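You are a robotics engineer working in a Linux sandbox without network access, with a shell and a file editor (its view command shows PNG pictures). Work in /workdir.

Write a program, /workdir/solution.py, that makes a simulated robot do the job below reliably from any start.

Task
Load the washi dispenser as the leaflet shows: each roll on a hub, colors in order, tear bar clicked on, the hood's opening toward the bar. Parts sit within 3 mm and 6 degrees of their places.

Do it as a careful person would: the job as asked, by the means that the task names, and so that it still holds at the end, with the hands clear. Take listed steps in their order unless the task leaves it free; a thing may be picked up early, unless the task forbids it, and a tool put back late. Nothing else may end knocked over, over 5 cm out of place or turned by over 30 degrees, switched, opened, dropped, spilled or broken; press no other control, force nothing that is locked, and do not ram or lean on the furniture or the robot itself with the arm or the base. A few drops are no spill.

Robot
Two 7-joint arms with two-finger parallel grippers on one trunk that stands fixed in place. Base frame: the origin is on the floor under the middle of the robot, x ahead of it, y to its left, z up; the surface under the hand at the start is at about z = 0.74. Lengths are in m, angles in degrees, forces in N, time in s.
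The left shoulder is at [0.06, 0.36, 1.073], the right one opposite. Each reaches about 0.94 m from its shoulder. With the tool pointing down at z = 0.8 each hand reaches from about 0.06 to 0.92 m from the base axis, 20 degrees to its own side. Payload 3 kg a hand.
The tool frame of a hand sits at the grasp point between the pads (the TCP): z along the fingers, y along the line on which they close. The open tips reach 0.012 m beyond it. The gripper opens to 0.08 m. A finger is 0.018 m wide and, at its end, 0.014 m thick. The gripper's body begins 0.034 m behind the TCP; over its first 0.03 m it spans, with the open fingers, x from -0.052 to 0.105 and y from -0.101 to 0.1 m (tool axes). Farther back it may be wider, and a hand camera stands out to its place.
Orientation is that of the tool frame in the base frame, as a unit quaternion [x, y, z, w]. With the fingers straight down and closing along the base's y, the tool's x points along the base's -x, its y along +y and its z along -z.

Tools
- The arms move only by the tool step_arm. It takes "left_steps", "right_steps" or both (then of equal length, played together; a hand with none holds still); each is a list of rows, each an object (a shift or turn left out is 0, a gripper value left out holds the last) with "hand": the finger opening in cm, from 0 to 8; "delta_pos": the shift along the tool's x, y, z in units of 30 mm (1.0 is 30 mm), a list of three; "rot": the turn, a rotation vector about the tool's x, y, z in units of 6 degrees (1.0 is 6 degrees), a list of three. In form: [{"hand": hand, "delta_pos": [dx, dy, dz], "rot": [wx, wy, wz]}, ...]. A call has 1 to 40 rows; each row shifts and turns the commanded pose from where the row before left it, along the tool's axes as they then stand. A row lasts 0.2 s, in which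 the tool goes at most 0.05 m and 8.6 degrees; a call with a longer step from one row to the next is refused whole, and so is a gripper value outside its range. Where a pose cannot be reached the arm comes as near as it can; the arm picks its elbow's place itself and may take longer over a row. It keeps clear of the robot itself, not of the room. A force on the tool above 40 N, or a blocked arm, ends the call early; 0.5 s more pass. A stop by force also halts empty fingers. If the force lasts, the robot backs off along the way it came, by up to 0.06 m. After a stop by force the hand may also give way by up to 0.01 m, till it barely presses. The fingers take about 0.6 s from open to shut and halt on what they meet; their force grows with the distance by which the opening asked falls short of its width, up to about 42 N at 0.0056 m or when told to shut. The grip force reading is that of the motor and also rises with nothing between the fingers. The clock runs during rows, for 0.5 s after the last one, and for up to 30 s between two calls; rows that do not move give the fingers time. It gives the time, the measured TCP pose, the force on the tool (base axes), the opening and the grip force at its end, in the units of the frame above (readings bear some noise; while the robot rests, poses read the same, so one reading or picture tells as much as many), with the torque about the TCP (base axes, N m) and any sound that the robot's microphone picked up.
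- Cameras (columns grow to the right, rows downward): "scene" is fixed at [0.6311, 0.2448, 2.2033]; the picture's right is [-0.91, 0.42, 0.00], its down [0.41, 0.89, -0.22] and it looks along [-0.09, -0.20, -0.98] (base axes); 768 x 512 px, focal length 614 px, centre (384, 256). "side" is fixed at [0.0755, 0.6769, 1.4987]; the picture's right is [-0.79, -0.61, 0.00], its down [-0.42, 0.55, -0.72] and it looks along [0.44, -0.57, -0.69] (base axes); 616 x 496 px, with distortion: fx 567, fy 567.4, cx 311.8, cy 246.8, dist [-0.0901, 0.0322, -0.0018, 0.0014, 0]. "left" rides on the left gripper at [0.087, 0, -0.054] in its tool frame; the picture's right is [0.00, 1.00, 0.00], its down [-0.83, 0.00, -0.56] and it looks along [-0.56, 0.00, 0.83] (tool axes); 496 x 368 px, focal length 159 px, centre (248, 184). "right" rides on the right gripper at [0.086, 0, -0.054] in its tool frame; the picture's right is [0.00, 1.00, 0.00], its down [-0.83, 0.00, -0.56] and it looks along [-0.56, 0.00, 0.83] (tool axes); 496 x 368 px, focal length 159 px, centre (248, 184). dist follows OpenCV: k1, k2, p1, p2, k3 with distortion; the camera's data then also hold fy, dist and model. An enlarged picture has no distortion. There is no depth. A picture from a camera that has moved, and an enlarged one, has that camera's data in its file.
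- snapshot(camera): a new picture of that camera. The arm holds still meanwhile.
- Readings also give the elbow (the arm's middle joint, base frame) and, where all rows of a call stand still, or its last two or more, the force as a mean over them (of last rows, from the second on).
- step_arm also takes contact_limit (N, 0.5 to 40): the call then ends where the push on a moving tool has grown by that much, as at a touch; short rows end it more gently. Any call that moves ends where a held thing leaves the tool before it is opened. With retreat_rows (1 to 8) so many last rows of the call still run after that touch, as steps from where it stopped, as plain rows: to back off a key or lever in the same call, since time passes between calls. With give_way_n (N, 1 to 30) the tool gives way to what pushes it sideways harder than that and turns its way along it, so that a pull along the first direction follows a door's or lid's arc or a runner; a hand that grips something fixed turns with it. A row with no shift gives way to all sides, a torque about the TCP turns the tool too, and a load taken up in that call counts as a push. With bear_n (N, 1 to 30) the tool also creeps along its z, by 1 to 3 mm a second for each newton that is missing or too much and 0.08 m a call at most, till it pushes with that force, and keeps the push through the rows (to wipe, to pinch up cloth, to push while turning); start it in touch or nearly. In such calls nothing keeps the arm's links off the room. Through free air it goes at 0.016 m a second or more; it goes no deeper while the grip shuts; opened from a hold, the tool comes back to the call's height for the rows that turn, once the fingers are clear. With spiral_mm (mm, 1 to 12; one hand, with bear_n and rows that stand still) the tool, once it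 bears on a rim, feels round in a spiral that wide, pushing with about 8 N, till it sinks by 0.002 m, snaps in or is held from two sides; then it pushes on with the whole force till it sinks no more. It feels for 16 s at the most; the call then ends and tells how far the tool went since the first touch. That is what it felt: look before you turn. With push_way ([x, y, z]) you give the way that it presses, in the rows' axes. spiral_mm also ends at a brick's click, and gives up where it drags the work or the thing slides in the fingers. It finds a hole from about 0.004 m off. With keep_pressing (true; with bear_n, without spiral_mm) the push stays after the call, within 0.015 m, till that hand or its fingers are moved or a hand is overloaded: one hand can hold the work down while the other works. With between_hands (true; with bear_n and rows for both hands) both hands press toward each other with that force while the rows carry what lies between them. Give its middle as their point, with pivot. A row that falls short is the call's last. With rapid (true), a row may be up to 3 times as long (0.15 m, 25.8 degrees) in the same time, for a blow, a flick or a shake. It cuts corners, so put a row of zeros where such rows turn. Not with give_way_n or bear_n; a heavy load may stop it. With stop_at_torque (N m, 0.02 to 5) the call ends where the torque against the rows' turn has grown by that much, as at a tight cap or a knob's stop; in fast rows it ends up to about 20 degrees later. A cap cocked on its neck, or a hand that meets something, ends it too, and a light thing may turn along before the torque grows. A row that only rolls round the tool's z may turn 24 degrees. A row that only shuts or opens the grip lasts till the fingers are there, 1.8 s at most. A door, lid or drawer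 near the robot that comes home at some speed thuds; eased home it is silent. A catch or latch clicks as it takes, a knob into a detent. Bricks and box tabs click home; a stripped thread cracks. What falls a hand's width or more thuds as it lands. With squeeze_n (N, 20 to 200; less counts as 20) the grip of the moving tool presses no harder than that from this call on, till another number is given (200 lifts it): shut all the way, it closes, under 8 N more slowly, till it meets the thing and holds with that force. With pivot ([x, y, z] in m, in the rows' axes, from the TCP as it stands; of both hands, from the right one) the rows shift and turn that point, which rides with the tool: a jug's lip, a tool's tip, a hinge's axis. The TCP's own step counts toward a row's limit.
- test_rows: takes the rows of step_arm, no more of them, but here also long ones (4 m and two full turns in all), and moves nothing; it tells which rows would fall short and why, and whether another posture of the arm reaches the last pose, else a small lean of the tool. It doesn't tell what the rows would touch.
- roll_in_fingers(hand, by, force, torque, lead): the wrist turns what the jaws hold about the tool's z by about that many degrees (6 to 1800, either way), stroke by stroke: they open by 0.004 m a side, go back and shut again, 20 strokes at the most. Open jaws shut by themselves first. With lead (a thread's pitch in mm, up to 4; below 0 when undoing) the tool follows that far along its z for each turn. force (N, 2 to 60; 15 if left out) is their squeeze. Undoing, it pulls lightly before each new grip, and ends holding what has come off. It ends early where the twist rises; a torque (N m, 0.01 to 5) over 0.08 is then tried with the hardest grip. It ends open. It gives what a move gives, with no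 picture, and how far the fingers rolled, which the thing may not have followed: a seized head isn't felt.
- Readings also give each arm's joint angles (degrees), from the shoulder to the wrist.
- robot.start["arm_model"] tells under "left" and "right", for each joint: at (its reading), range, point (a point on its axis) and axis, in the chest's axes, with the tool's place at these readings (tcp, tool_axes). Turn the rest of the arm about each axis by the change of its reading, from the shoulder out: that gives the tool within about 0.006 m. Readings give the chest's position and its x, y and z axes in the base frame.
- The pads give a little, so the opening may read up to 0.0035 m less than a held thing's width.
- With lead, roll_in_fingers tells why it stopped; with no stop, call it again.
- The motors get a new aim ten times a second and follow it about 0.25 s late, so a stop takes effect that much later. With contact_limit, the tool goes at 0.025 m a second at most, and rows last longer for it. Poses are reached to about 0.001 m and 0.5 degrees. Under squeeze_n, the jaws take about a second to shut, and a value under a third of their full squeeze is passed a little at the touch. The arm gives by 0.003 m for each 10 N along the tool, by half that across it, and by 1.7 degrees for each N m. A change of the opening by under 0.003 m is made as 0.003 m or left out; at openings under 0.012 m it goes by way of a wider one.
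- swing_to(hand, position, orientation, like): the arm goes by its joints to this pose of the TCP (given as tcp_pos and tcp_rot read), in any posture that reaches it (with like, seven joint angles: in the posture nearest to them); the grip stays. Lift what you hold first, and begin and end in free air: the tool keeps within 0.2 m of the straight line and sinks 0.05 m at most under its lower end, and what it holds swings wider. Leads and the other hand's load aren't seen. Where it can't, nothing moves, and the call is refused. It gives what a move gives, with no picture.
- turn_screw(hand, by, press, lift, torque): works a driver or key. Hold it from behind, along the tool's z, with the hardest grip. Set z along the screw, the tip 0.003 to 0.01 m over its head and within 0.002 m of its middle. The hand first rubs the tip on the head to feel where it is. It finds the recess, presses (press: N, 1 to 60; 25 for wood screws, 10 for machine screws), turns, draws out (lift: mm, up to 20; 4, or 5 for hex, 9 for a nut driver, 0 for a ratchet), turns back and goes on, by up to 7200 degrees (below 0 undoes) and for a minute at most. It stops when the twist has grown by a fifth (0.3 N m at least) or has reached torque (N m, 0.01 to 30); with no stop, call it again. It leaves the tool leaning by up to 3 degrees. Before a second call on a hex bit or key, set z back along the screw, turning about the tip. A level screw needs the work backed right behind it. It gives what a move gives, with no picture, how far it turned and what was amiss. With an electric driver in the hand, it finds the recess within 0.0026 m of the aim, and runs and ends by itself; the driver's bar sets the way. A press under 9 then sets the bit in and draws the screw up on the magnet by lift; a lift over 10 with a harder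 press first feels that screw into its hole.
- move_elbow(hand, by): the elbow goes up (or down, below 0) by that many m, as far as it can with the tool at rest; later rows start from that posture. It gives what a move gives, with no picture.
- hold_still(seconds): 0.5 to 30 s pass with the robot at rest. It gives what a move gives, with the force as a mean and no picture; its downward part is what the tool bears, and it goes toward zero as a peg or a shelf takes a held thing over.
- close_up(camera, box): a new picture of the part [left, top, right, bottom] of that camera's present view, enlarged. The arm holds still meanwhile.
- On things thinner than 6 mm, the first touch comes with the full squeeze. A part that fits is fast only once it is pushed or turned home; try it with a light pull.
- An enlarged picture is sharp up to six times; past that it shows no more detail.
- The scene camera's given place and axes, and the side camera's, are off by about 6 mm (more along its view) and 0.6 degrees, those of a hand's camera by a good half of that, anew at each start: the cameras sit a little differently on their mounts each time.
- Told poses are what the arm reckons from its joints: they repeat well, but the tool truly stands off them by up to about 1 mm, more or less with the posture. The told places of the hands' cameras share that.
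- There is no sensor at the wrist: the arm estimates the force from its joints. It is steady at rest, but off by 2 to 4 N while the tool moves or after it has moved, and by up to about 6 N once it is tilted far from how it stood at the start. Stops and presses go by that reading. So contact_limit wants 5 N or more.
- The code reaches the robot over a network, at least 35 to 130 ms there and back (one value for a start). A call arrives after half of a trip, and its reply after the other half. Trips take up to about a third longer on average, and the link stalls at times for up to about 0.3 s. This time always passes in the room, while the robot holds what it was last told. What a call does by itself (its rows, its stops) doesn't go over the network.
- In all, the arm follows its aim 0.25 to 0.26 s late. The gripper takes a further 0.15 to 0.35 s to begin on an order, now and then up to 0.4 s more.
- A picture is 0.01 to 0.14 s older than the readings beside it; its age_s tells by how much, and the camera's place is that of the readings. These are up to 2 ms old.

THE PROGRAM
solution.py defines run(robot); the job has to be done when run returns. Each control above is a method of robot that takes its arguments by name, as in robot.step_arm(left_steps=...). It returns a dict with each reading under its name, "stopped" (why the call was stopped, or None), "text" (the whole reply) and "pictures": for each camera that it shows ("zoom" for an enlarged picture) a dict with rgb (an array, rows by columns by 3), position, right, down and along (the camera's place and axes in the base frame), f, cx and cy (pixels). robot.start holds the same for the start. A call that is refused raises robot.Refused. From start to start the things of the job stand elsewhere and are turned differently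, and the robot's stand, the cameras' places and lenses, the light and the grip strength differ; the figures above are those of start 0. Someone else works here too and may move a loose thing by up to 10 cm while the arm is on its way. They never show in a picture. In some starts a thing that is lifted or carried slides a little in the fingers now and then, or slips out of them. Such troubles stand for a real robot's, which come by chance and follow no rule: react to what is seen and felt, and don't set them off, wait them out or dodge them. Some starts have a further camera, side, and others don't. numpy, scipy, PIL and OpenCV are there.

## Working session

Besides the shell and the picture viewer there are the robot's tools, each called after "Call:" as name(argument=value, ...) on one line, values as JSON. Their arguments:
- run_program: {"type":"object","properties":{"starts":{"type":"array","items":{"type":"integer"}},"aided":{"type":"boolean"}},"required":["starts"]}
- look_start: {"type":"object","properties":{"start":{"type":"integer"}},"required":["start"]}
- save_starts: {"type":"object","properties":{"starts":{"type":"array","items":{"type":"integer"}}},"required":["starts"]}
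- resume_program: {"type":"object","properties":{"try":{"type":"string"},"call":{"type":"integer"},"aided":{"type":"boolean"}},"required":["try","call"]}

Start 0 reads:
time_s: 0.0
left_tcp_pos: [0.5727, 0.1569, 1.0726]
left_tcp_rot: [0.0, 1.0, 0.0, 0.0]
left_ft_force: [0.0, 0.0, 0.0]
left_torque: [0.0, 0.0, 0.0]
left_width: 0.08
left_grasp_force: 0.1
left_joint angles: [17.4, 0.6, 4.3, 117.5, -0.1, 61.8, 21.7]
left_elbow: [0.1403, 0.3292, 1.3879]
right_tcp_pos: [0.4639, -0.3491, 1.077]
right_tcp_rot: [-0.001, 1.0, 0.0, 0.0]
right_ft_force: [0.0, 0.0, 0.0]
right_torque: [0.0, 0.0, 0.0]
right_width: 0.08
right_grasp_force: 0.0
right_joint angles: [0.9, -25.4, 0.6, 143.7, 0.3, 61.7, 1.2]
right_elbow: [-0.001, -0.36, 1.3939]
chest position: [0.0, 0.0, 1.073]
chest axes: [[1.0, 0.0, 0.0], [0.0, 1.0, 0.0], [0.0, 0.0, 1.0]]
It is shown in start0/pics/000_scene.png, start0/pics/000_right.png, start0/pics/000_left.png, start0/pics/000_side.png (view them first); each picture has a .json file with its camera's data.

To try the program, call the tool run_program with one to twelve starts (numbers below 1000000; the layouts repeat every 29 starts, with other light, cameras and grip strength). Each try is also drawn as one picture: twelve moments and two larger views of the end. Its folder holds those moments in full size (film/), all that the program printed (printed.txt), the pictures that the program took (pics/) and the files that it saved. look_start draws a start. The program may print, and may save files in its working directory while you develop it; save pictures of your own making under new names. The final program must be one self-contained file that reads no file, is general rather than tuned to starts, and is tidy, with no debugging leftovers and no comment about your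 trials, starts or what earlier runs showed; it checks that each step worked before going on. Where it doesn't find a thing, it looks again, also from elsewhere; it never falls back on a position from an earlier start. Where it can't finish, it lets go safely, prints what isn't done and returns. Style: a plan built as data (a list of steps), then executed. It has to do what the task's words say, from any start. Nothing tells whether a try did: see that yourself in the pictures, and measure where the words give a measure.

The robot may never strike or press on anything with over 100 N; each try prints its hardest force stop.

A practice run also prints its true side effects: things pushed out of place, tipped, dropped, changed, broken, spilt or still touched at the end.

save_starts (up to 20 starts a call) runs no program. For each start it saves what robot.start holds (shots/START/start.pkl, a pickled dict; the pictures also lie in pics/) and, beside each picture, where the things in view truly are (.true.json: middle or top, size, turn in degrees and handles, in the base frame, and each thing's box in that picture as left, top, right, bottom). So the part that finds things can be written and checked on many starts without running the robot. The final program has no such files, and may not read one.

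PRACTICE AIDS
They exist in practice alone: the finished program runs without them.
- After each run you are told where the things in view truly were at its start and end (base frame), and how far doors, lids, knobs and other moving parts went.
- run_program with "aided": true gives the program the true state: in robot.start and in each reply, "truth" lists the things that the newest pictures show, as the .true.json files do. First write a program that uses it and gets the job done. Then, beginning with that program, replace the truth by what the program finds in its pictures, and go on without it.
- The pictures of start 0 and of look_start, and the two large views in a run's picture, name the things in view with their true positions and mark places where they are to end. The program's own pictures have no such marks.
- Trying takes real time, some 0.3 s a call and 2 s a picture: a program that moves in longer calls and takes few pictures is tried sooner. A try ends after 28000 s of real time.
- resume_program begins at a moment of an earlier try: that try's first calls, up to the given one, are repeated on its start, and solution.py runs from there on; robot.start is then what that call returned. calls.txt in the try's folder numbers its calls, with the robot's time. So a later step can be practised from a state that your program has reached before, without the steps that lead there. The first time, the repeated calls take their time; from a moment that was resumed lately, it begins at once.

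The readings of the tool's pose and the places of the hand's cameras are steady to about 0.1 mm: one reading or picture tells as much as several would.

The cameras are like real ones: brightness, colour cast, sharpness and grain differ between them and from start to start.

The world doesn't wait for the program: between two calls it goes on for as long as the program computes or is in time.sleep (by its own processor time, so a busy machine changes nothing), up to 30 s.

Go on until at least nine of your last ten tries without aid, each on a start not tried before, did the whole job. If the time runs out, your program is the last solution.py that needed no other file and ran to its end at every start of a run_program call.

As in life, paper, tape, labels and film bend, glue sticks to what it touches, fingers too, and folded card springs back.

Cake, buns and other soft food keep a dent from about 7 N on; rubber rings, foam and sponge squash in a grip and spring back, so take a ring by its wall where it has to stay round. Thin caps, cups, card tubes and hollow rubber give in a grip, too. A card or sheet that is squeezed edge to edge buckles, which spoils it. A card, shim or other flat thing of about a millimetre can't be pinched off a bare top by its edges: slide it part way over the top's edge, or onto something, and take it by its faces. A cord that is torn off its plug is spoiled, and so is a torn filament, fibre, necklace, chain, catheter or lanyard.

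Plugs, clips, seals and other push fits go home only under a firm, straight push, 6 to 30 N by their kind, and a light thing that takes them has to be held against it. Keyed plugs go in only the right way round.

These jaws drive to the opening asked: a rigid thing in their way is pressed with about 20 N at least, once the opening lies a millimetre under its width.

```bash
cd /workdir; ls -laR . | head -50; cat start0/pics/*.json; nproc; free -g; python3 -c "import cv2, scipy, numpy; print(cv2.__version__, scipy.__version__, numpy.__version__)"; python3 --version; pip list 2>/dev/null
```

```text
.:
total 16
drwxr-xr-x  4 agent agent 4096 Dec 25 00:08 .
drwxr-xr-x 22 root  root  4096 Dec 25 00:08 ..
drwxr-xr-x  2 agent agent 4096 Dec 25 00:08 pics
drwxr-xr-x  3 agent agent 4096 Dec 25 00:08 start0

./pics:
total 8
drwxr-xr-x 2 agent agent 4096 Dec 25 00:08 .
drwxr-xr-x 4 agent agent 4096 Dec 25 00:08 ..

./start0:
total 12
drwxr-xr-x 3 agent agent 4096 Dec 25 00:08 .
drwxr-xr-x 4 agent agent 4096 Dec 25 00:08 ..
drwxr-xr-x 2 agent agent 4096 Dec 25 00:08 pics

./start0/pics:
total 1452
drwxr-xr-x 2 agent agent   4096 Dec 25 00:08 .
drwxr-xr-x 3 agent agent   4096 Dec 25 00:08 ..
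-rw-r--r-- 1 agent agent    189 Jan  1  1970 000_left.json
-rw-r--r-- 1 agent agent 248163 Jan  1  1970 000_left.png
-rw-r--r-- 1 agent agent    195 Jan  1  1970 000_right.json
-rw-r--r-- 1 agent agent 263341 Jan  1  1970 000_right.png
-rw-r--r-- 1 agent agent    194 Jan  1  1970 000_scene.json
-rw-r--r-- 1 agent agent 520298 Jan  1  1970 000_scene.png
-rw-r--r-- 1 agent agent    278 Jan  1  1970 000_side.json
-rw-r--r-- 1 agent agent 419590 Jan  1  1970 000_side.png
{"position": [0.4861, 0.157, 1.1263], "right": [-0.0002, 1.0, 0.0004], "down": [0.828, 0.0, 0.5609], "along": [0.5609, 0.0004, -0.828], "f": 158.8, "cx": 248.0, "cy": 184.0, "age_s": 0.035}{"position": [0.3773, -0.3493, 1.1309], "right": [-0.0016, 1.0, 0.0001], "down": [0.8281, 0.0013, 0.5607], "along": [0.5607, 0.001, -0.8281], "f": 158.8, "cx": 248.0, "cy": 184.0, "age_s": 0.018}{"position": [0.6311, 0.2448, 2.2033], "right": [-0.907, 0.421, 0.0], "down": [0.411, 0.8853, -0.2176], "along": [-0.0916, -0.1974, -0.976], "f": 614.2, "cx": 384.0, "cy": 256.0, "age_s": 0.093}{"position": [0.0755, 0.6769, 1.4987], "right": [-0.7903, -0.6127, 0.0], "down": [-0.4243, 0.5472, -0.7215], "along": [0.4421, -0.5702, -0.6924], "f": 567.0, "cx": 311.8, "cy": 246.8, "fy": 567.4, "dist": [-0.0901, 0.0322, -0.0018, 0.0014, 0], "model": "radial", "age_s": 0.059}2
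               total        used        free      shared  buff/cache   available
Mem:               3           0           3           0           0           3
Swap:              0           0           0
4.12.0 1.16.1 2.3.5
Python 3.13.15
```

View /workdir/start0/pics/000_scene.png

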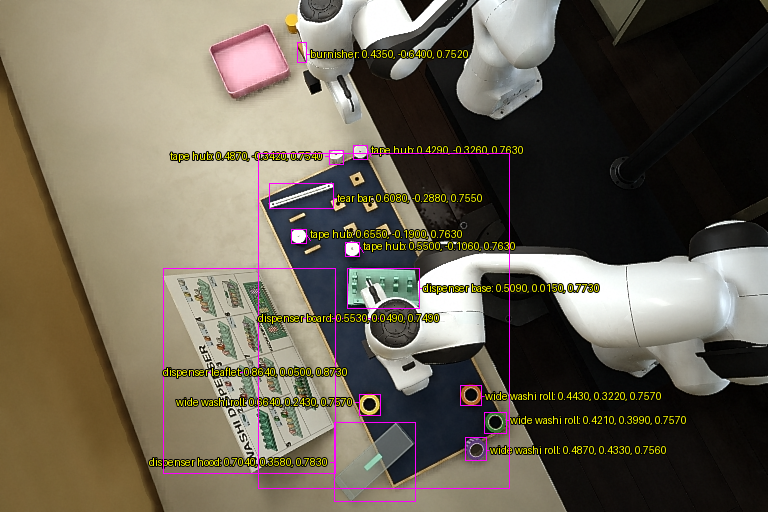

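View /workdir/start0/pics/000_right.png

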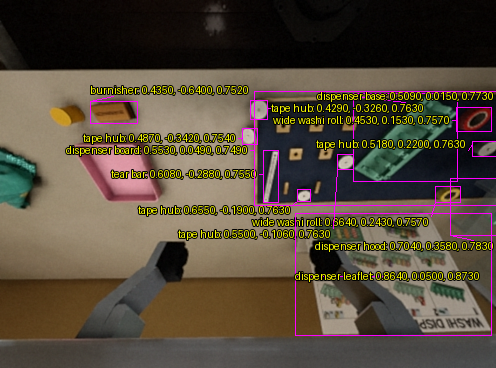

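View /workdir/start0/pics/000_left.png

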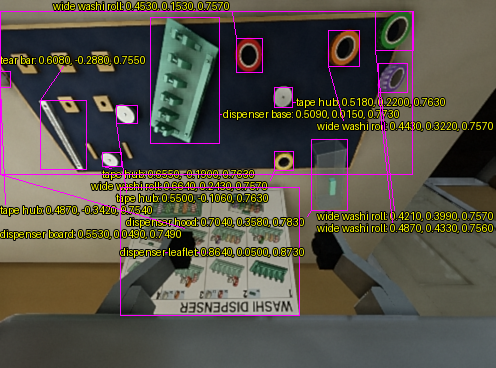

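View /workdir/start0/pics/000_side.png

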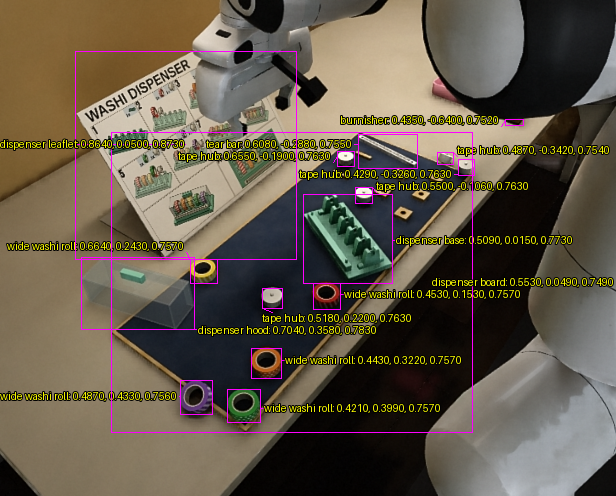

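Call:
save_starts(starts=[0,1,2,3,4,5,6,7,8,9,10,11,12,13,14])

```text
shots/0: start.pkl, pics/000_scene.true.json, pics/000_right.true.json, pics/000_left.true.json, pics/000_side.true.json
shots/1: start.pkl, pics/000_scene.true.json, pics/000_right.true.json, pics/000_left.true.json, pics/000_side.true.json
shots/2: start.pkl, pics/000_scene.true.json, pics/000_right.true.json, pics/000_left.true.json, pics/000_side.true.json
shots/3: start.pkl, pics/000_scene.true.json, pics/000_right.true.json, pics/000_left.true.json, pics/000_side.true.json
shots/4: start.pkl, pics/000_scene.true.json, pics/000_right.true.json, pics/000_left.true.json, pics/000_side.true.json
shots/5: start.pkl, pics/000_scene.true.json, pics/000_right.true.json, pics/000_left.true.json, pics/000_side.true.json
shots/6: start.pkl, pics/000_scene.true.json, pics/000_right.true.json, pics/000_left.true.json, pics/000_side.true.json
shots/7: start.pkl, pics/000_scene.true.json, pics/000_right.true.json, pics/000_left.true.json, pics/000_side.true.json
shots/8: start.pkl, pics/000_scene.true.json, pics/000_right.true.json, pics/000_left.true.json, pics/000_side.true.json
shots/9: start.pkl, pics/000_scene.true.json, pics/000_right.true.json, pics/000_left.true.json, pics/000_side.true.json
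shots/10: start.pkl, pics/000_scene.true.json, pics/000_right.true.json, pics/000_left.true.json, pics/000_side.true.json
shots/11: start.pkl, pics/000_scene.true.json, pics/000_right.true.json, pics/000_left.true.json, pics/000_side.true.json
shots/12: start.pkl, pics/000_scene.true.json, pics/000_right.true.json, pics/000_left.true.json, pics/000_side.true.json
shots/13: start.pkl, pics/000_scene.true.json, pics/000_right.true.json, pics/000_left.true.json, pics/000_side.true.json
shots/14: start.pkl, pics/000_scene.true.json, pics/000_right.true.json, pics/000_left.true.json, pics/000_side.true.json
```

```bash
cd /workdir; ls shots/0 shots/0/pics; cat shots/0/pics/000_scene.true.json; echo; python3 -c "
import pickle
s=pickle.load(open('shots/0/start.pkl','rb'))
for k,v in s.items():
    if k=='pictures':
        for c,p in v.items(): print(c,{a:(b if a!='rgb' else b.shape) for a,b in p.items()})
    else: print(k,':',v)
"
```

```text
shots/0:
pics
start.pkl

shots/0/pics:
000_left.json
000_left.png
000_left.true.json
000_right.json
000_right.png
000_right.true.json
000_scene.json
000_scene.png
000_scene.true.json
000_side.json
000_side.png
000_side.true.json
{"time_s": 0.0, "things": [{"name": "dispenser base", "centre": [0.509, 0.015, 0.773], "size": [0.194, 0.09, 0.049], "yaw": 153.0, "tilt": 0, "foot_top_z": [0.749, 0.798], "box": [347, 268, 419, 308]}, {"name": "tape hub", "centre": [0.518, 0.22, 0.763], "size": [0.035, 0.035, 0.029], "yaw": 37.0, "tilt": 0, "foot_top_z": [0.749, 0.778]}, {"name": "wide washi roll", "centre": [0.453, 0.153, 0.757], "size": [0.046, 0.046, 0.016], "yaw": 3.0, "tilt": 0, "foot_top_z": [0.749, 0.765]}, {"name": "tape hub", "centre": [0.429, -0.326, 0.763], "size": [0.035, 0.035, 0.029], "yaw": -22.0, "tilt": 0, "foot_top_z": [0.749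, 0.778], "box": [353, 145, 367, 159]}, {"name": "wide washi roll", "centre": [0.443, 0.322, 0.757], "size": [0.046, 0.046, 0.016], "yaw": -46.0, "tilt": 0, "foot_top_z": [0.749, 0.765], "box": [460, 385, 481, 405]}, {"name": "tape hub", "centre": [0.655, -0.19, 0.763], "size": [0.035, 0.035, 0.029], "yaw": 115.0, "tilt": 0, "foot_top_z": [0.749, 0.778], "box": [291, 229, 306, 243]}, {"name": "wide washi roll", "centre": [0.664, 0.243, 0.757], "size": [0.046, 0.046, 0.016], "yaw": 114.0, "tilt": 0, "foot_top_z": [0.749, 0.765], "box": [359, 394, 380, 415]}, {"name": "tape hub", "centre": [0.55, -0.106, 0.763], "size": [0.035, 0.035, 0.029], "yaw": -123.0, "tilt": 0, "foot_top_z": [0.749, 0.778], "box": [345, 242, 359, 256]}, {"name": "wide washi roll", "centre": [0.421, 0.399, 0.757], "size": [0.046, 0.046, 0.016], "yaw": 2.0, "tilt": 0, "foot_top_z": [0.749, 0.765], "box": [484, 412, 506, 433]}, {"name": "tape hub", "centre": [0.487, -0.342, 0.754], "size": [0.035, 0.035, 0.029], "yaw": 74.0, "tilt": 31, "foot_top_z": [0.731, 0.777], "box": [329, 150, 343, 164]}, {"name": "wide washi roll", "centre": [0.487, 0.433, 0.756], "size": [0.046, 0.046, 0.016], "yaw": 12.0, "tilt": 21, "foot_top_z": [0.738, 0.773], "box": [465, 437, 486, 460]}, {"name": "dispenser hood", "centre": [0.704, 0.358, 0.783], "size": [0.181, 0.06, 0.073], "yaw": 16.0, "tilt": 5, "foot_top_z": [0.74, 0.827], "box": [334, 422, 415, 501]}, {"name": "tear bar", "centre": [0.608, -0.288, 0.755], "size": [0.164, 0.012, 0.013], "yaw": 174.0, "tilt": 0, "foot_top_z": [0.749, 0.761], "box": [269, 183, 333, 208]}, {"name": "dispenser board", "centre": [0.553, 0.049, 0.749], "size": [0.76, 0.3, 0.018], "yaw": -89.0, "tilt": 0, "foot_top_z": [0.74, 0.758], "box": [258, 153, 509, 488]}, {"name": "dispenser leaflet",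 "centre": [0.864, 0.05, 0.873], "size": [0.42, 0.193, 0.265], "yaw": -87.0, "tilt": 0, "foot_top_z": [0.74, 1.005], "box": [163, 268, 335, 473]}, {"name": "burnisher", "centre": [0.435, -0.64, 0.752], "size": [0.075, 0.035, 0.024], "yaw": -86.0, "tilt": 0, "foot_top_z": [0.74, 0.764], "box": [297, 42, 306, 62]}]}
stopped : None
text : time_s: 0.0
left_tcp_pos: [0.5727, 0.1569, 1.0726]
left_tcp_rot: [0.0, 1.0, 0.0, 0.0]
left_ft_force: [0.0, 0.0, 0.0]
left_torque: [0.0, 0.0, 0.0]
left_width: 0.08
left_grasp_force: 0.1
left_joint angles: [17.4, 0.6, 4.3, 117.5, -0.1, 61.8, 21.7]
left_elbow: [0.1403, 0.3292, 1.3879]
right_tcp_pos: [0.4639, -0.3491, 1.077]
right_tcp_rot: [-0.001, 1.0, 0.0, 0.0]
right_ft_force: [0.0, 0.0, 0.0]
right_torque: [0.0, 0.0, 0.0]
right_width: 0.08
right_grasp_force: 0.0
right_joint angles: [0.9, -25.4, 0.6, 143.7, 0.3, 61.7, 1.2]
right_elbow: [-0.001, -0.36, 1.3939]
chest position: [0.0, 0.0, 1.073]
chest axes: [[1.0, 0.0, 0.0], [0.0, 1.0, 0.0], [0.0, 0.0, 1.0]]
time_s : 0.0
left_tcp_pos : [0.5727, 0.1569, 1.0726]
left_tcp_rot : [0.0, 1.0, 0.0, 0.0]
left_ft_force : [0.0, 0.0, 0.0]
left_torque : [0.0, 0.0, 0.0]
left_width : 0.08
left_grasp_force : 0.1
left_joint angles : [17.4, 0.6, 4.3, 117.5, -0.1, 61.8, 21.7]
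left_elbow : [0.1403, 0.3292, 1.3879]
right_tcp_pos : [0.4639, -0.3491, 1.077]
right_tcp_rot : [-0.001, 1.0, 0.0, 0.0]
right_ft_force : [0.0, 0.0, 0.0]
right_torque : [0.0, 0.0, 0.0]
right_width : 0.08
right_grasp_force : 0.0
right_joint angles : [0.9, -25.4, 0.6, 143.7, 0.3, 61.7, 1.2]
right_elbow : [-0.001, -0.36, 1.3939]
chest position : [0.0, 0.0, 1.073]
chest axes : [[1.0, 0.0, 0.0], [0.0, 1.0, 0.0], [0.0, 0.0, 1.0]]
scene {'position': array([0.6311, 0.2448, 2.2033]), 'right': array([-0.907,  0.421,  0.   ]), 'down': array([ 0.411 ,  0.8853, -0.2176]), 'along': array([-0.0916, -0.1974, -0.976 ]), 'f': 614.2, 'cx': 384.0, 'cy': 256.0, 'age_s': 0.093, 'rgb': (512, 768, 3)}
right {'position': array([ 0.3773, -0.3493,  1.1309]), 'right': array([-1.6e-03,  1.0e+00,  1.0e-04]), 'down': array([0.8281, 0.0013, 0.5607]), 'along': array([ 0.5607,  0.001 , -0.8281]), 'f': 158.8, 'cx': 248.0, 'cy': 184.0, 'age_s': 0.018, 'rgb': (368, 496, 3)}
left {'position': array([0.4861, 0.157 , 1.1263]), 'right': array([-2.e-04,  1.e+00,  4.e-04]), 'down': array([0.828 , 0.    , 0.5609]), 'along': array([ 5.609e-01,  4.000e-04, -8.280e-01]), 'f': 158.8, 'cx': 248.0, 'cy': 184.0, 'age_s': 0.035, 'rgb': (368, 496, 3)}
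side {'position': array([0.0755, 0.6769, 1.4987]), 'right': array([-0.7903, -0.6127,  0.    ]), 'down': array([-0.4243,  0.5472, -0.7215]), 'along': array([ 0.4421, -0.5702, -0.6924]), 'f': 567.0, 'cx': 311.8, 'cy': 246.8, 'fy': 567.4, 'dist': array([-0.0901,  0.0322, -0.0018,  0.0014,  0.    ]), 'model': 'radial', 'age_s': 0.059, 'rgb': (496, 616, 3)}
arm_model : {'left': {'at': [17.36, 0.64, 4.27, 117.54, -0.07, 61.85, 21.67], 'range': [[-164.0, 164.0], [-99.0, 99.0], [-164.0, 164.0], [6.0, 174.0], [-164.0, 164.0], [-33.0, 179.0], [-209.0, 119.0]], 'point': [[0.06, 0.36, 0.0], [0.06, 0.36, 0.0], [0.0634, 0.3589, 0.316], [0.1401, 0.3285, 0.3151], [0.4909, 0.1893, 0.2064], [0.4909, 0.1893, 0.2064], [0.5726, 0.1568, 0.0994]], 'axis': [[0.0, 0.0, -1.0], [0.2984, 0.9544, 0.0], [-0.0107, 0.0034, -0.9999], [0.3687, 0.9296, -0.0008], [-0.8192, 0.3253, 0.4723], [0.3692, 0.9294, 0.0002], [0.0004, -0.0004, 1.0]], 'slides': [False, False, False, False, False, False, False], 'tcp': [0.5726, 0.1569, -0.0006], 'tool_axes': [[-1.0, -0.0002, 0.0004], [-0.0002, 1.0, 0.0004], [-0.0004, 0.0004, -1.0]]}, 'right': {'at': [0.92, -25.4, 0.57, 143.75, 0.29, 61.69, 1.22], 'range': [[-164.0, 164.0], [-99.0, 99.0], [-164.0, 164.0], [6.0, 174.0], [-164.0, 164.0], [-33.0, 179.0], [-209.0, 119.0]], 'point': [[0.06, -0.36, 0.0], [0.06, -0.36, 0.0], [-0.0755, -0.3622, 0.2855], [-0.001, -0.3602, 0.3208], [0.376, -0.3512, 0.2111], [0.376, -0.3512, 0.2111], [0.4639, -0.3491, 0.104]], 'axis': [[0.0, 0.0, 1.0], [-0.0161, 0.9999, 0.0], [-0.4288, -0.0069, 0.9034], [-0.0251, 0.9997, -0.0043], [0.8798, 0.0201, -0.4749], [-0.0227, 0.9997, 0.0002], [-0.0007, 0.0002, -1.0]], 'slides': [False, False, False, False, False, False, False], 'tcp': [0.4638, -0.3491, 0.004], 'tool_axes': [[-1.0, -0.0015, 0.0007], [-0.0015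, 1.0, 0.0002], [-0.0007, 0.0002, -1.0]]}}
```

Call:
save_starts(starts=[15,16,17,18,19,20,21,22,23,24,25,26,27,28])

```text
shots/15: start.pkl, pics/000_scene.true.json, pics/000_right.true.json, pics/000_left.true.json, pics/000_side.true.json
shots/16: start.pkl, pics/000_scene.true.json, pics/000_right.true.json, pics/000_left.true.json, pics/000_side.true.json
shots/17: start.pkl, pics/000_scene.true.json, pics/000_right.true.json, pics/000_left.true.json, pics/000_side.true.json
shots/18: start.pkl, pics/000_scene.true.json, pics/000_right.true.json, pics/000_left.true.json, pics/000_side.true.json
shots/19: start.pkl, pics/000_scene.true.json, pics/000_right.true.json, pics/000_left.true.json, pics/000_side.true.json
shots/20: start.pkl, pics/000_scene.true.json, pics/000_right.true.json, pics/000_left.true.json, pics/000_side.true.json
shots/21: start.pkl, pics/000_scene.true.json, pics/000_right.true.json, pics/000_left.true.json, pics/000_side.true.json
shots/22: start.pkl, pics/000_scene.true.json, pics/000_right.true.json, pics/000_left.true.json, pics/000_side.true.json
shots/23: start.pkl, pics/000_scene.true.json, pics/000_right.true.json, pics/000_left.true.json, pics/000_side.true.json
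shots/24: start.pkl, pics/000_scene.true.json, pics/000_right.true.json, pics/000_left.true.json, pics/000_side.true.json
shots/25: start.pkl, pics/000_scene.true.json, pics/000_right.true.json, pics/000_left.true.json, pics/000_side.true.json
shots/26: start.pkl, pics/000_scene.true.json, pics/000_right.true.json, pics/000_left.true.json, pics/000_side.true.json
shots/27: start.pkl, pics/000_scene.true.json, pics/000_right.true.json, pics/000_left.true.json, pics/000_side.true.json
shots/28: start.pkl, pics/000_scene.true.json, pics/000_right.true.json, pics/000_left.true.json, pics/000_side.true.json
```

```bash
cd /workdir; cat > dump.py <<'E'
import json,glob,pickle,sys
def things(s):
    out={}
    for f in sorted(glob.glob(f'shots/{s}/pics/*.true.json')):
        for t in json.load(open(f))['things']:
            out[(t['name'],tuple(t['centre']))]=t
    return list(out.values())
if __name__=='__main__':
  for s in map(int,sys.argv[1:]):
    st=pickle.load(open(f'shots/{s}/start.pkl','rb'))
    print('==',s,list(st['pictures']),st['left_tcp_pos'],st['right_tcp_pos'],st['chest position'])
    for t in sorted(things(s),key=lambda t:t['name']):
        print('  ',t['name'],t['centre'],t['size'],t['yaw'],t['tilt'],t['foot_top_z'],{k:v for k,v in t.items() if k not in('name','centre','size','yaw','tilt','foot_top_z','box')})
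E
python3 dump.py 1 2 3 4 5 6
python3 -c "
import cv2,numpy as np
for k in range(3):
    ims=[cv2.imread(f'shots/{s}/pics/000_scene.png') for s in range(k*6,k*6+6)]
    ims=[cv2.resize(i,(768,512)) for i in ims]
    cv2.imwrite(f'/tmp/m{k}.png',np.vstack([np.hstack(ims[i:i+2]) for i in (0,2,4)]))
"
```

```text
== 1 ['scene', 'right', 'left', 'side'] [0.6327, 0.1839, 1.1019] [0.5035, -0.2544, 1.005] [0.0, -0.0002, 1.0731]
   dispenser base [0.484, 0.036, 0.773] [0.194, 0.09, 0.049] 175.0 0 [0.749, 0.798] {}
   dispenser board [0.5, 0.05, 0.749] [0.76, 0.3, 0.018] -90.0 0 [0.74, 0.758] {}
   dispenser hood [0.59, 0.295, 0.785] [0.181, 0.06, 0.073] -90.0 0 [0.749, 0.822] {}
   dispenser leaflet [0.809, 0.037, 0.873] [0.42, 0.193, 0.265] -88.0 0 [0.74, 1.005] {}
   tape hub [0.634, 0.075, 0.763] [0.035, 0.035, 0.029] -39.0 0 [0.749, 0.778] {}
   tape hub [0.533, -0.265, 0.763] [0.035, 0.035, 0.029] -103.0 0 [0.749, 0.778] {}
   tape hub [0.37, -0.345, 0.754] [0.035, 0.035, 0.029] -54.0 0 [0.74, 0.769] {}
   tape hub [0.633, -0.005, 0.763] [0.035, 0.035, 0.029] 53.0 0 [0.749, 0.778] {}
   tape hub [0.399, -0.295, 0.763] [0.035, 0.035, 0.029] 79.0 31 [0.738, 0.787] {}
   tear bar [0.605, -0.218, 0.76] [0.164, 0.012, 0.013] -85.0 3 [0.749, 0.77] {}
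   wide washi roll [0.507, 0.232, 0.757] [0.046, 0.046, 0.016] -70.0 0 [0.749, 0.765] {}
   wide washi roll [0.372, 0.358, 0.757] [0.046, 0.046, 0.016] -94.0 0 [0.749, 0.765] {}
   wide washi roll [0.667, 0.178, 0.753] [0.046, 0.046, 0.016] 81.0 14 [0.739, 0.767] {}
   wide washi roll [0.488, 0.408, 0.757] [0.046, 0.046, 0.016] -68.0 0 [0.749, 0.765] {}
   wide washi roll [0.342, 0.217, 0.755] [0.046, 0.046, 0.016] -48.0 18 [0.737, 0.772] {}
== 2 ['scene', 'right', 'left', 'side'] [0.4816, 0.2031, 1.1009] [0.4955, -0.2735, 1.0018] [-0.0002, -0.0001, 1.073]
   burnisher [0.485, -0.64, 0.752] [0.075, 0.035, 0.024] -86.0 0 [0.74, 0.764] {}
   dispenser base [0.57, 0.029, 0.773] [0.194, 0.09, 0.049] 138.0 0 [0.749, 0.798] {}
   dispenser board [0.6, 0.05, 0.749] [0.76, 0.3, 0.018] -90.0 0 [0.74, 0.758] {}
   dispenser hood [0.66, 0.293, 0.785] [0.181, 0.06, 0.073] 81.0 0 [0.749, 0.822] {}
   tape hub [0.439, -0.354, 0.755] [0.035, 0.035, 0.029] 13.0 79 [0.732, 0.778] {}
   tape hub [0.625, -0.208, 0.763] [0.035, 0.035, 0.029] -121.0 0 [0.749, 0.778] {}
   tape hub [0.555, -0.266, 0.763] [0.035, 0.035, 0.029] 116.0 0 [0.749, 0.778] {}
   tape hub [0.534, -0.134, 0.763] [0.035, 0.035, 0.029] 20.0 31 [0.738, 0.787] {}
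   tape hub [0.721, -0.177, 0.763] [0.035, 0.035, 0.029] 172.0 0 [0.749, 0.778] {}
   tear bar [0.68, -0.195, 0.763] [0.164, 0.012, 0.013] -90.0 0 [0.757, 0.769] {}
   wide washi roll [0.728, -0.012, 0.757] [0.046, 0.046, 0.016] -57.0 0 [0.749, 0.765] {}
   wide washi roll [0.756, 0.156, 0.755] [0.046, 0.046, 0.016] 38.0 20 [0.737, 0.773] {}
   wide washi roll [0.435, 0.3, 0.753] [0.046, 0.046, 0.016] 112.0 14 [0.738, 0.769] {}
   wide washi roll [0.513, 0.438, 0.755] [0.046, 0.046, 0.016] -121.0 19 [0.737, 0.772] {}
   wide washi roll [0.543, 0.246, 0.757] [0.046, 0.046, 0.016] 159.0 0 [0.749, 0.765] {}
== 3 ['scene', 'right', 'left', 'side'] [0.5065, -0.1014, 1.0229] [0.3671, -0.5131, 1.061] [-0.0, 0.0, 1.0728]
   burnisher [0.385, -0.79, 0.752] [0.075, 0.035, 0.024] -86.0 0 [0.74, 0.764] {}
   dispenser base [0.475, -0.162, 0.773] [0.194, 0.09, 0.049] -174.0 0 [0.749, 0.798] {}
   dispenser board [0.5, -0.1, 0.749] [0.76, 0.3, 0.018] -90.0 0 [0.74, 0.758] {}
   dispenser hood [0.522, 0.267, 0.785] [0.181, 0.06, 0.073] 163.0 0 [0.749, 0.822] {}
   dispenser leaflet [0.812, -0.114, 0.873] [0.42, 0.193, 0.265] -92.0 0 [0.74, 1.005] {}
   tape hub [0.617, -0.258, 0.763] [0.035, 0.035, 0.029] -174.0 0 [0.749, 0.778] {}
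   tape hub [0.533, -0.449, 0.763] [0.035, 0.035, 0.029] -141.0 0 [0.749, 0.778] {}
   tape hub [0.439, -0.507, 0.755] [0.035, 0.035, 0.029] -131.0 79 [0.732, 0.778] {}
   tape hub [0.317, -0.306, 0.754] [0.035, 0.035, 0.029] -88.0 90 [0.734, 0.775] {}
   tape hub [0.442, -0.372, 0.763] [0.035, 0.035, 0.029] -151.0 0 [0.749, 0.778] {}
   tear bar [0.381, -0.492, 0.756] [0.164, 0.012, 0.013] -100.0 7 [0.74, 0.773] {}
   wide washi roll [0.54, 0.112, 0.757] [0.046, 0.046, 0.016] -133.0 0 [0.749, 0.765] {}
   wide washi roll [0.345, 0.082, 0.756] [0.046, 0.046, 0.016] -37.0 21 [0.737, 0.775] {}
   wide washi roll [0.367, -0.027, 0.757] [0.046, 0.046, 0.016] -176.0 0 [0.749, 0.765] {}
   wide washi roll [0.385, 0.232, 0.757] [0.046, 0.046, 0.016] 89.0 0 [0.749, 0.765] {}
   wide washi roll [0.655, 0.104, 0.756] [0.046, 0.046, 0.016] -48.0 21 [0.736, 0.775] {}
== 4 ['scene', 'right', 'left', 'side'] [0.6076, 0.1383, 1.0244] [0.5505, -0.3912, 1.0447] [-0.0001, -0.0, 1.0729]
   burnisher [0.435, -0.69, 0.752] [0.075, 0.035, 0.024] -86.0 0 [0.74, 0.764] {}
   dispenser base [0.568, -0.021, 0.773] [0.194, 0.09, 0.049] -90.0 0 [0.749, 0.798] {}
   dispenser board [0.556, -0.021, 0.749] [0.76, 0.3, 0.018] -90.0 0 [0.74, 0.758] {}
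   dispenser hood [0.678, 0.312, 0.784] [0.181, 0.06, 0.073] -79.0 7 [0.74, 0.829] {}
   dispenser leaflet [0.867, -0.073, 0.873] [0.42, 0.193, 0.265] -83.0 0 [0.74, 1.005] {}
   tape hub [0.654, -0.138, 0.763] [0.035, 0.035, 0.029] 179.0 0 [0.749, 0.778] {}
   tape hub [0.515, -0.381, 0.763] [0.035, 0.035, 0.029] 6.0 0 [0.749, 0.778] {}
   tape hub [0.455, -0.311, 0.763] [0.035, 0.035, 0.029] -23.0 31 [0.74, 0.786] {}
   tape hub [0.555, -0.189, 0.763] [0.035, 0.035, 0.029] 94.0 0 [0.749, 0.778] {}
   tape hub [0.581, -0.386, 0.763] [0.035, 0.035, 0.029] 16.0 0 [0.749, 0.778] {}
   tear bar [0.579, -0.32, 0.762] [0.164, 0.012, 0.013] -14.0 4 [0.749, 0.774] {}
   wide washi roll [0.471, -0.094, 0.757] [0.046, 0.046, 0.016] -37.0 0 [0.749, 0.765] {}
   wide washi roll [0.393, 0.294, 0.754] [0.046, 0.046, 0.016] 172.0 15 [0.739, 0.768] {}
   wide washi roll [0.566, 0.297, 0.757] [0.046, 0.046, 0.016] -59.0 0 [0.749, 0.765] {}
   wide washi roll [0.472, 0.349, 0.757] [0.046, 0.046, 0.016] 82.0 0 [0.749, 0.765] {}
   wide washi roll [0.666, 0.0, 0.757] [0.046, 0.046, 0.016] -144.0 0 [0.749, 0.765] {}
== 5 ['scene', 'right', 'left', 'side'] [0.5845, 0.2169, 1.0788] [0.5391, -0.2396, 0.9988] [-0.0, -0.0003, 1.0729]
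   burnisher [0.485, -0.59, 0.752] [0.075, 0.035, 0.024] -86.0 0 [0.74, 0.764] {}
   dispenser base [0.606, 0.162, 0.773] [0.194, 0.09, 0.049] 103.0 0 [0.749, 0.798] {}
   dispenser board [0.6, 0.1, 0.749] [0.76, 0.3, 0.018] -90.0 0 [0.74, 0.758] {}
   dispenser hood [0.716, 0.386, 0.785] [0.181, 0.06, 0.073] 59.0 0 [0.749, 0.822] {}
   dispenser leaflet [0.916, 0.115, 0.873] [0.42, 0.193, 0.265] -89.0 0 [0.74, 1.005] {}
   tape hub [0.478, 0.105, 0.763] [0.035, 0.035, 0.029] -46.0 0 [0.749, 0.778] {}
   tape hub [0.731, -0.127, 0.763] [0.035, 0.035, 0.029] 95.0 0 [0.749, 0.778] {}
   tape hub [0.481, -0.296, 0.754] [0.035, 0.035, 0.029] 103.0 0 [0.74, 0.769] {}
   tape hub [0.487, -0.113, 0.763] [0.035, 0.035, 0.029] -12.0 31 [0.738, 0.787] {}
   tape hub [0.581, -0.257, 0.763] [0.035, 0.035, 0.029] -132.0 0 [0.749, 0.778] {}
   tear bar [0.68, -0.145, 0.763] [0.164, 0.012, 0.013] -90.0 0 [0.757, 0.769] {}
   wide washi roll [0.441, 0.348, 0.755] [0.046, 0.046, 0.016] 10.0 18 [0.739, 0.77] {}
   wide washi roll [0.763, 0.2, 0.754] [0.046, 0.046, 0.016] 2.0 15 [0.74, 0.768] {}
   wide washi roll [0.484, 0.18, 0.757] [0.046, 0.046, 0.016] -18.0 0 [0.749, 0.765] {}
   wide washi roll [0.562, 0.354, 0.757] [0.046, 0.046, 0.016] -171.0 0 [0.749, 0.765] {}
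   wide washi roll [0.571, 0.443, 0.757] [0.046, 0.046, 0.016] 104.0 0 [0.749, 0.765] {}
== 6 ['scene', 'right', 'left', 'side'] [0.4084, 0.043, 1.0515] [0.4791, -0.3128, 1.0749] [0.0, 0.0001, 1.073]
   dispenser base [0.615, 0.025, 0.773] [0.194, 0.09, 0.049] -79.0 0 [0.749, 0.798] {}
   dispenser board [0.581, -0.014, 0.749] [0.76, 0.3, 0.018] -89.0 0 [0.74, 0.758] {}
   dispenser hood [0.668, 0.232, 0.785] [0.181, 0.06, 0.073] -89.0 0 [0.749, 0.822] {}
   tape hub [0.674, -0.193, 0.763] [0.035, 0.035, 0.029] -172.0 0 [0.749, 0.778] {}
   tape hub [0.52, -0.393, 0.763] [0.035, 0.035, 0.029] 13.0 0 [0.749, 0.778] {}
   tape hub [0.482, -0.291, 0.763] [0.035, 0.035, 0.029] -29.0 31 [0.738, 0.787] {}
   tape hub [0.598, -0.183, 0.763] [0.035, 0.035, 0.029] -27.0 0 [0.749, 0.778] {}
   tape hub [0.462, -0.238, 0.763] [0.035, 0.035, 0.029] 165.0 31 [0.74, 0.786] {}
   tear bar [0.643, -0.322, 0.762] [0.164, 0.012, 0.013] -122.0 5 [0.749, 0.775] {}
   wide washi roll [0.456, -0.11, 0.757] [0.046, 0.046, 0.016] 20.0 0 [0.749, 0.765] {}
   wide washi roll [0.456, 0.196, 0.757] [0.046, 0.046, 0.016] -46.0 0 [0.749, 0.765] {}
   wide washi roll [0.465, 0.014, 0.757] [0.046, 0.046, 0.016] -51.0 0 [0.749, 0.765] {}
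   wide washi roll [0.579, 0.349, 0.757] [0.046, 0.046, 0.016] -24.0 0 [0.749, 0.765] {}
   wide washi roll [0.499, 0.332, 0.757] [0.046, 0.046, 0.016] -131.0 0 [0.749, 0.765] {}
```

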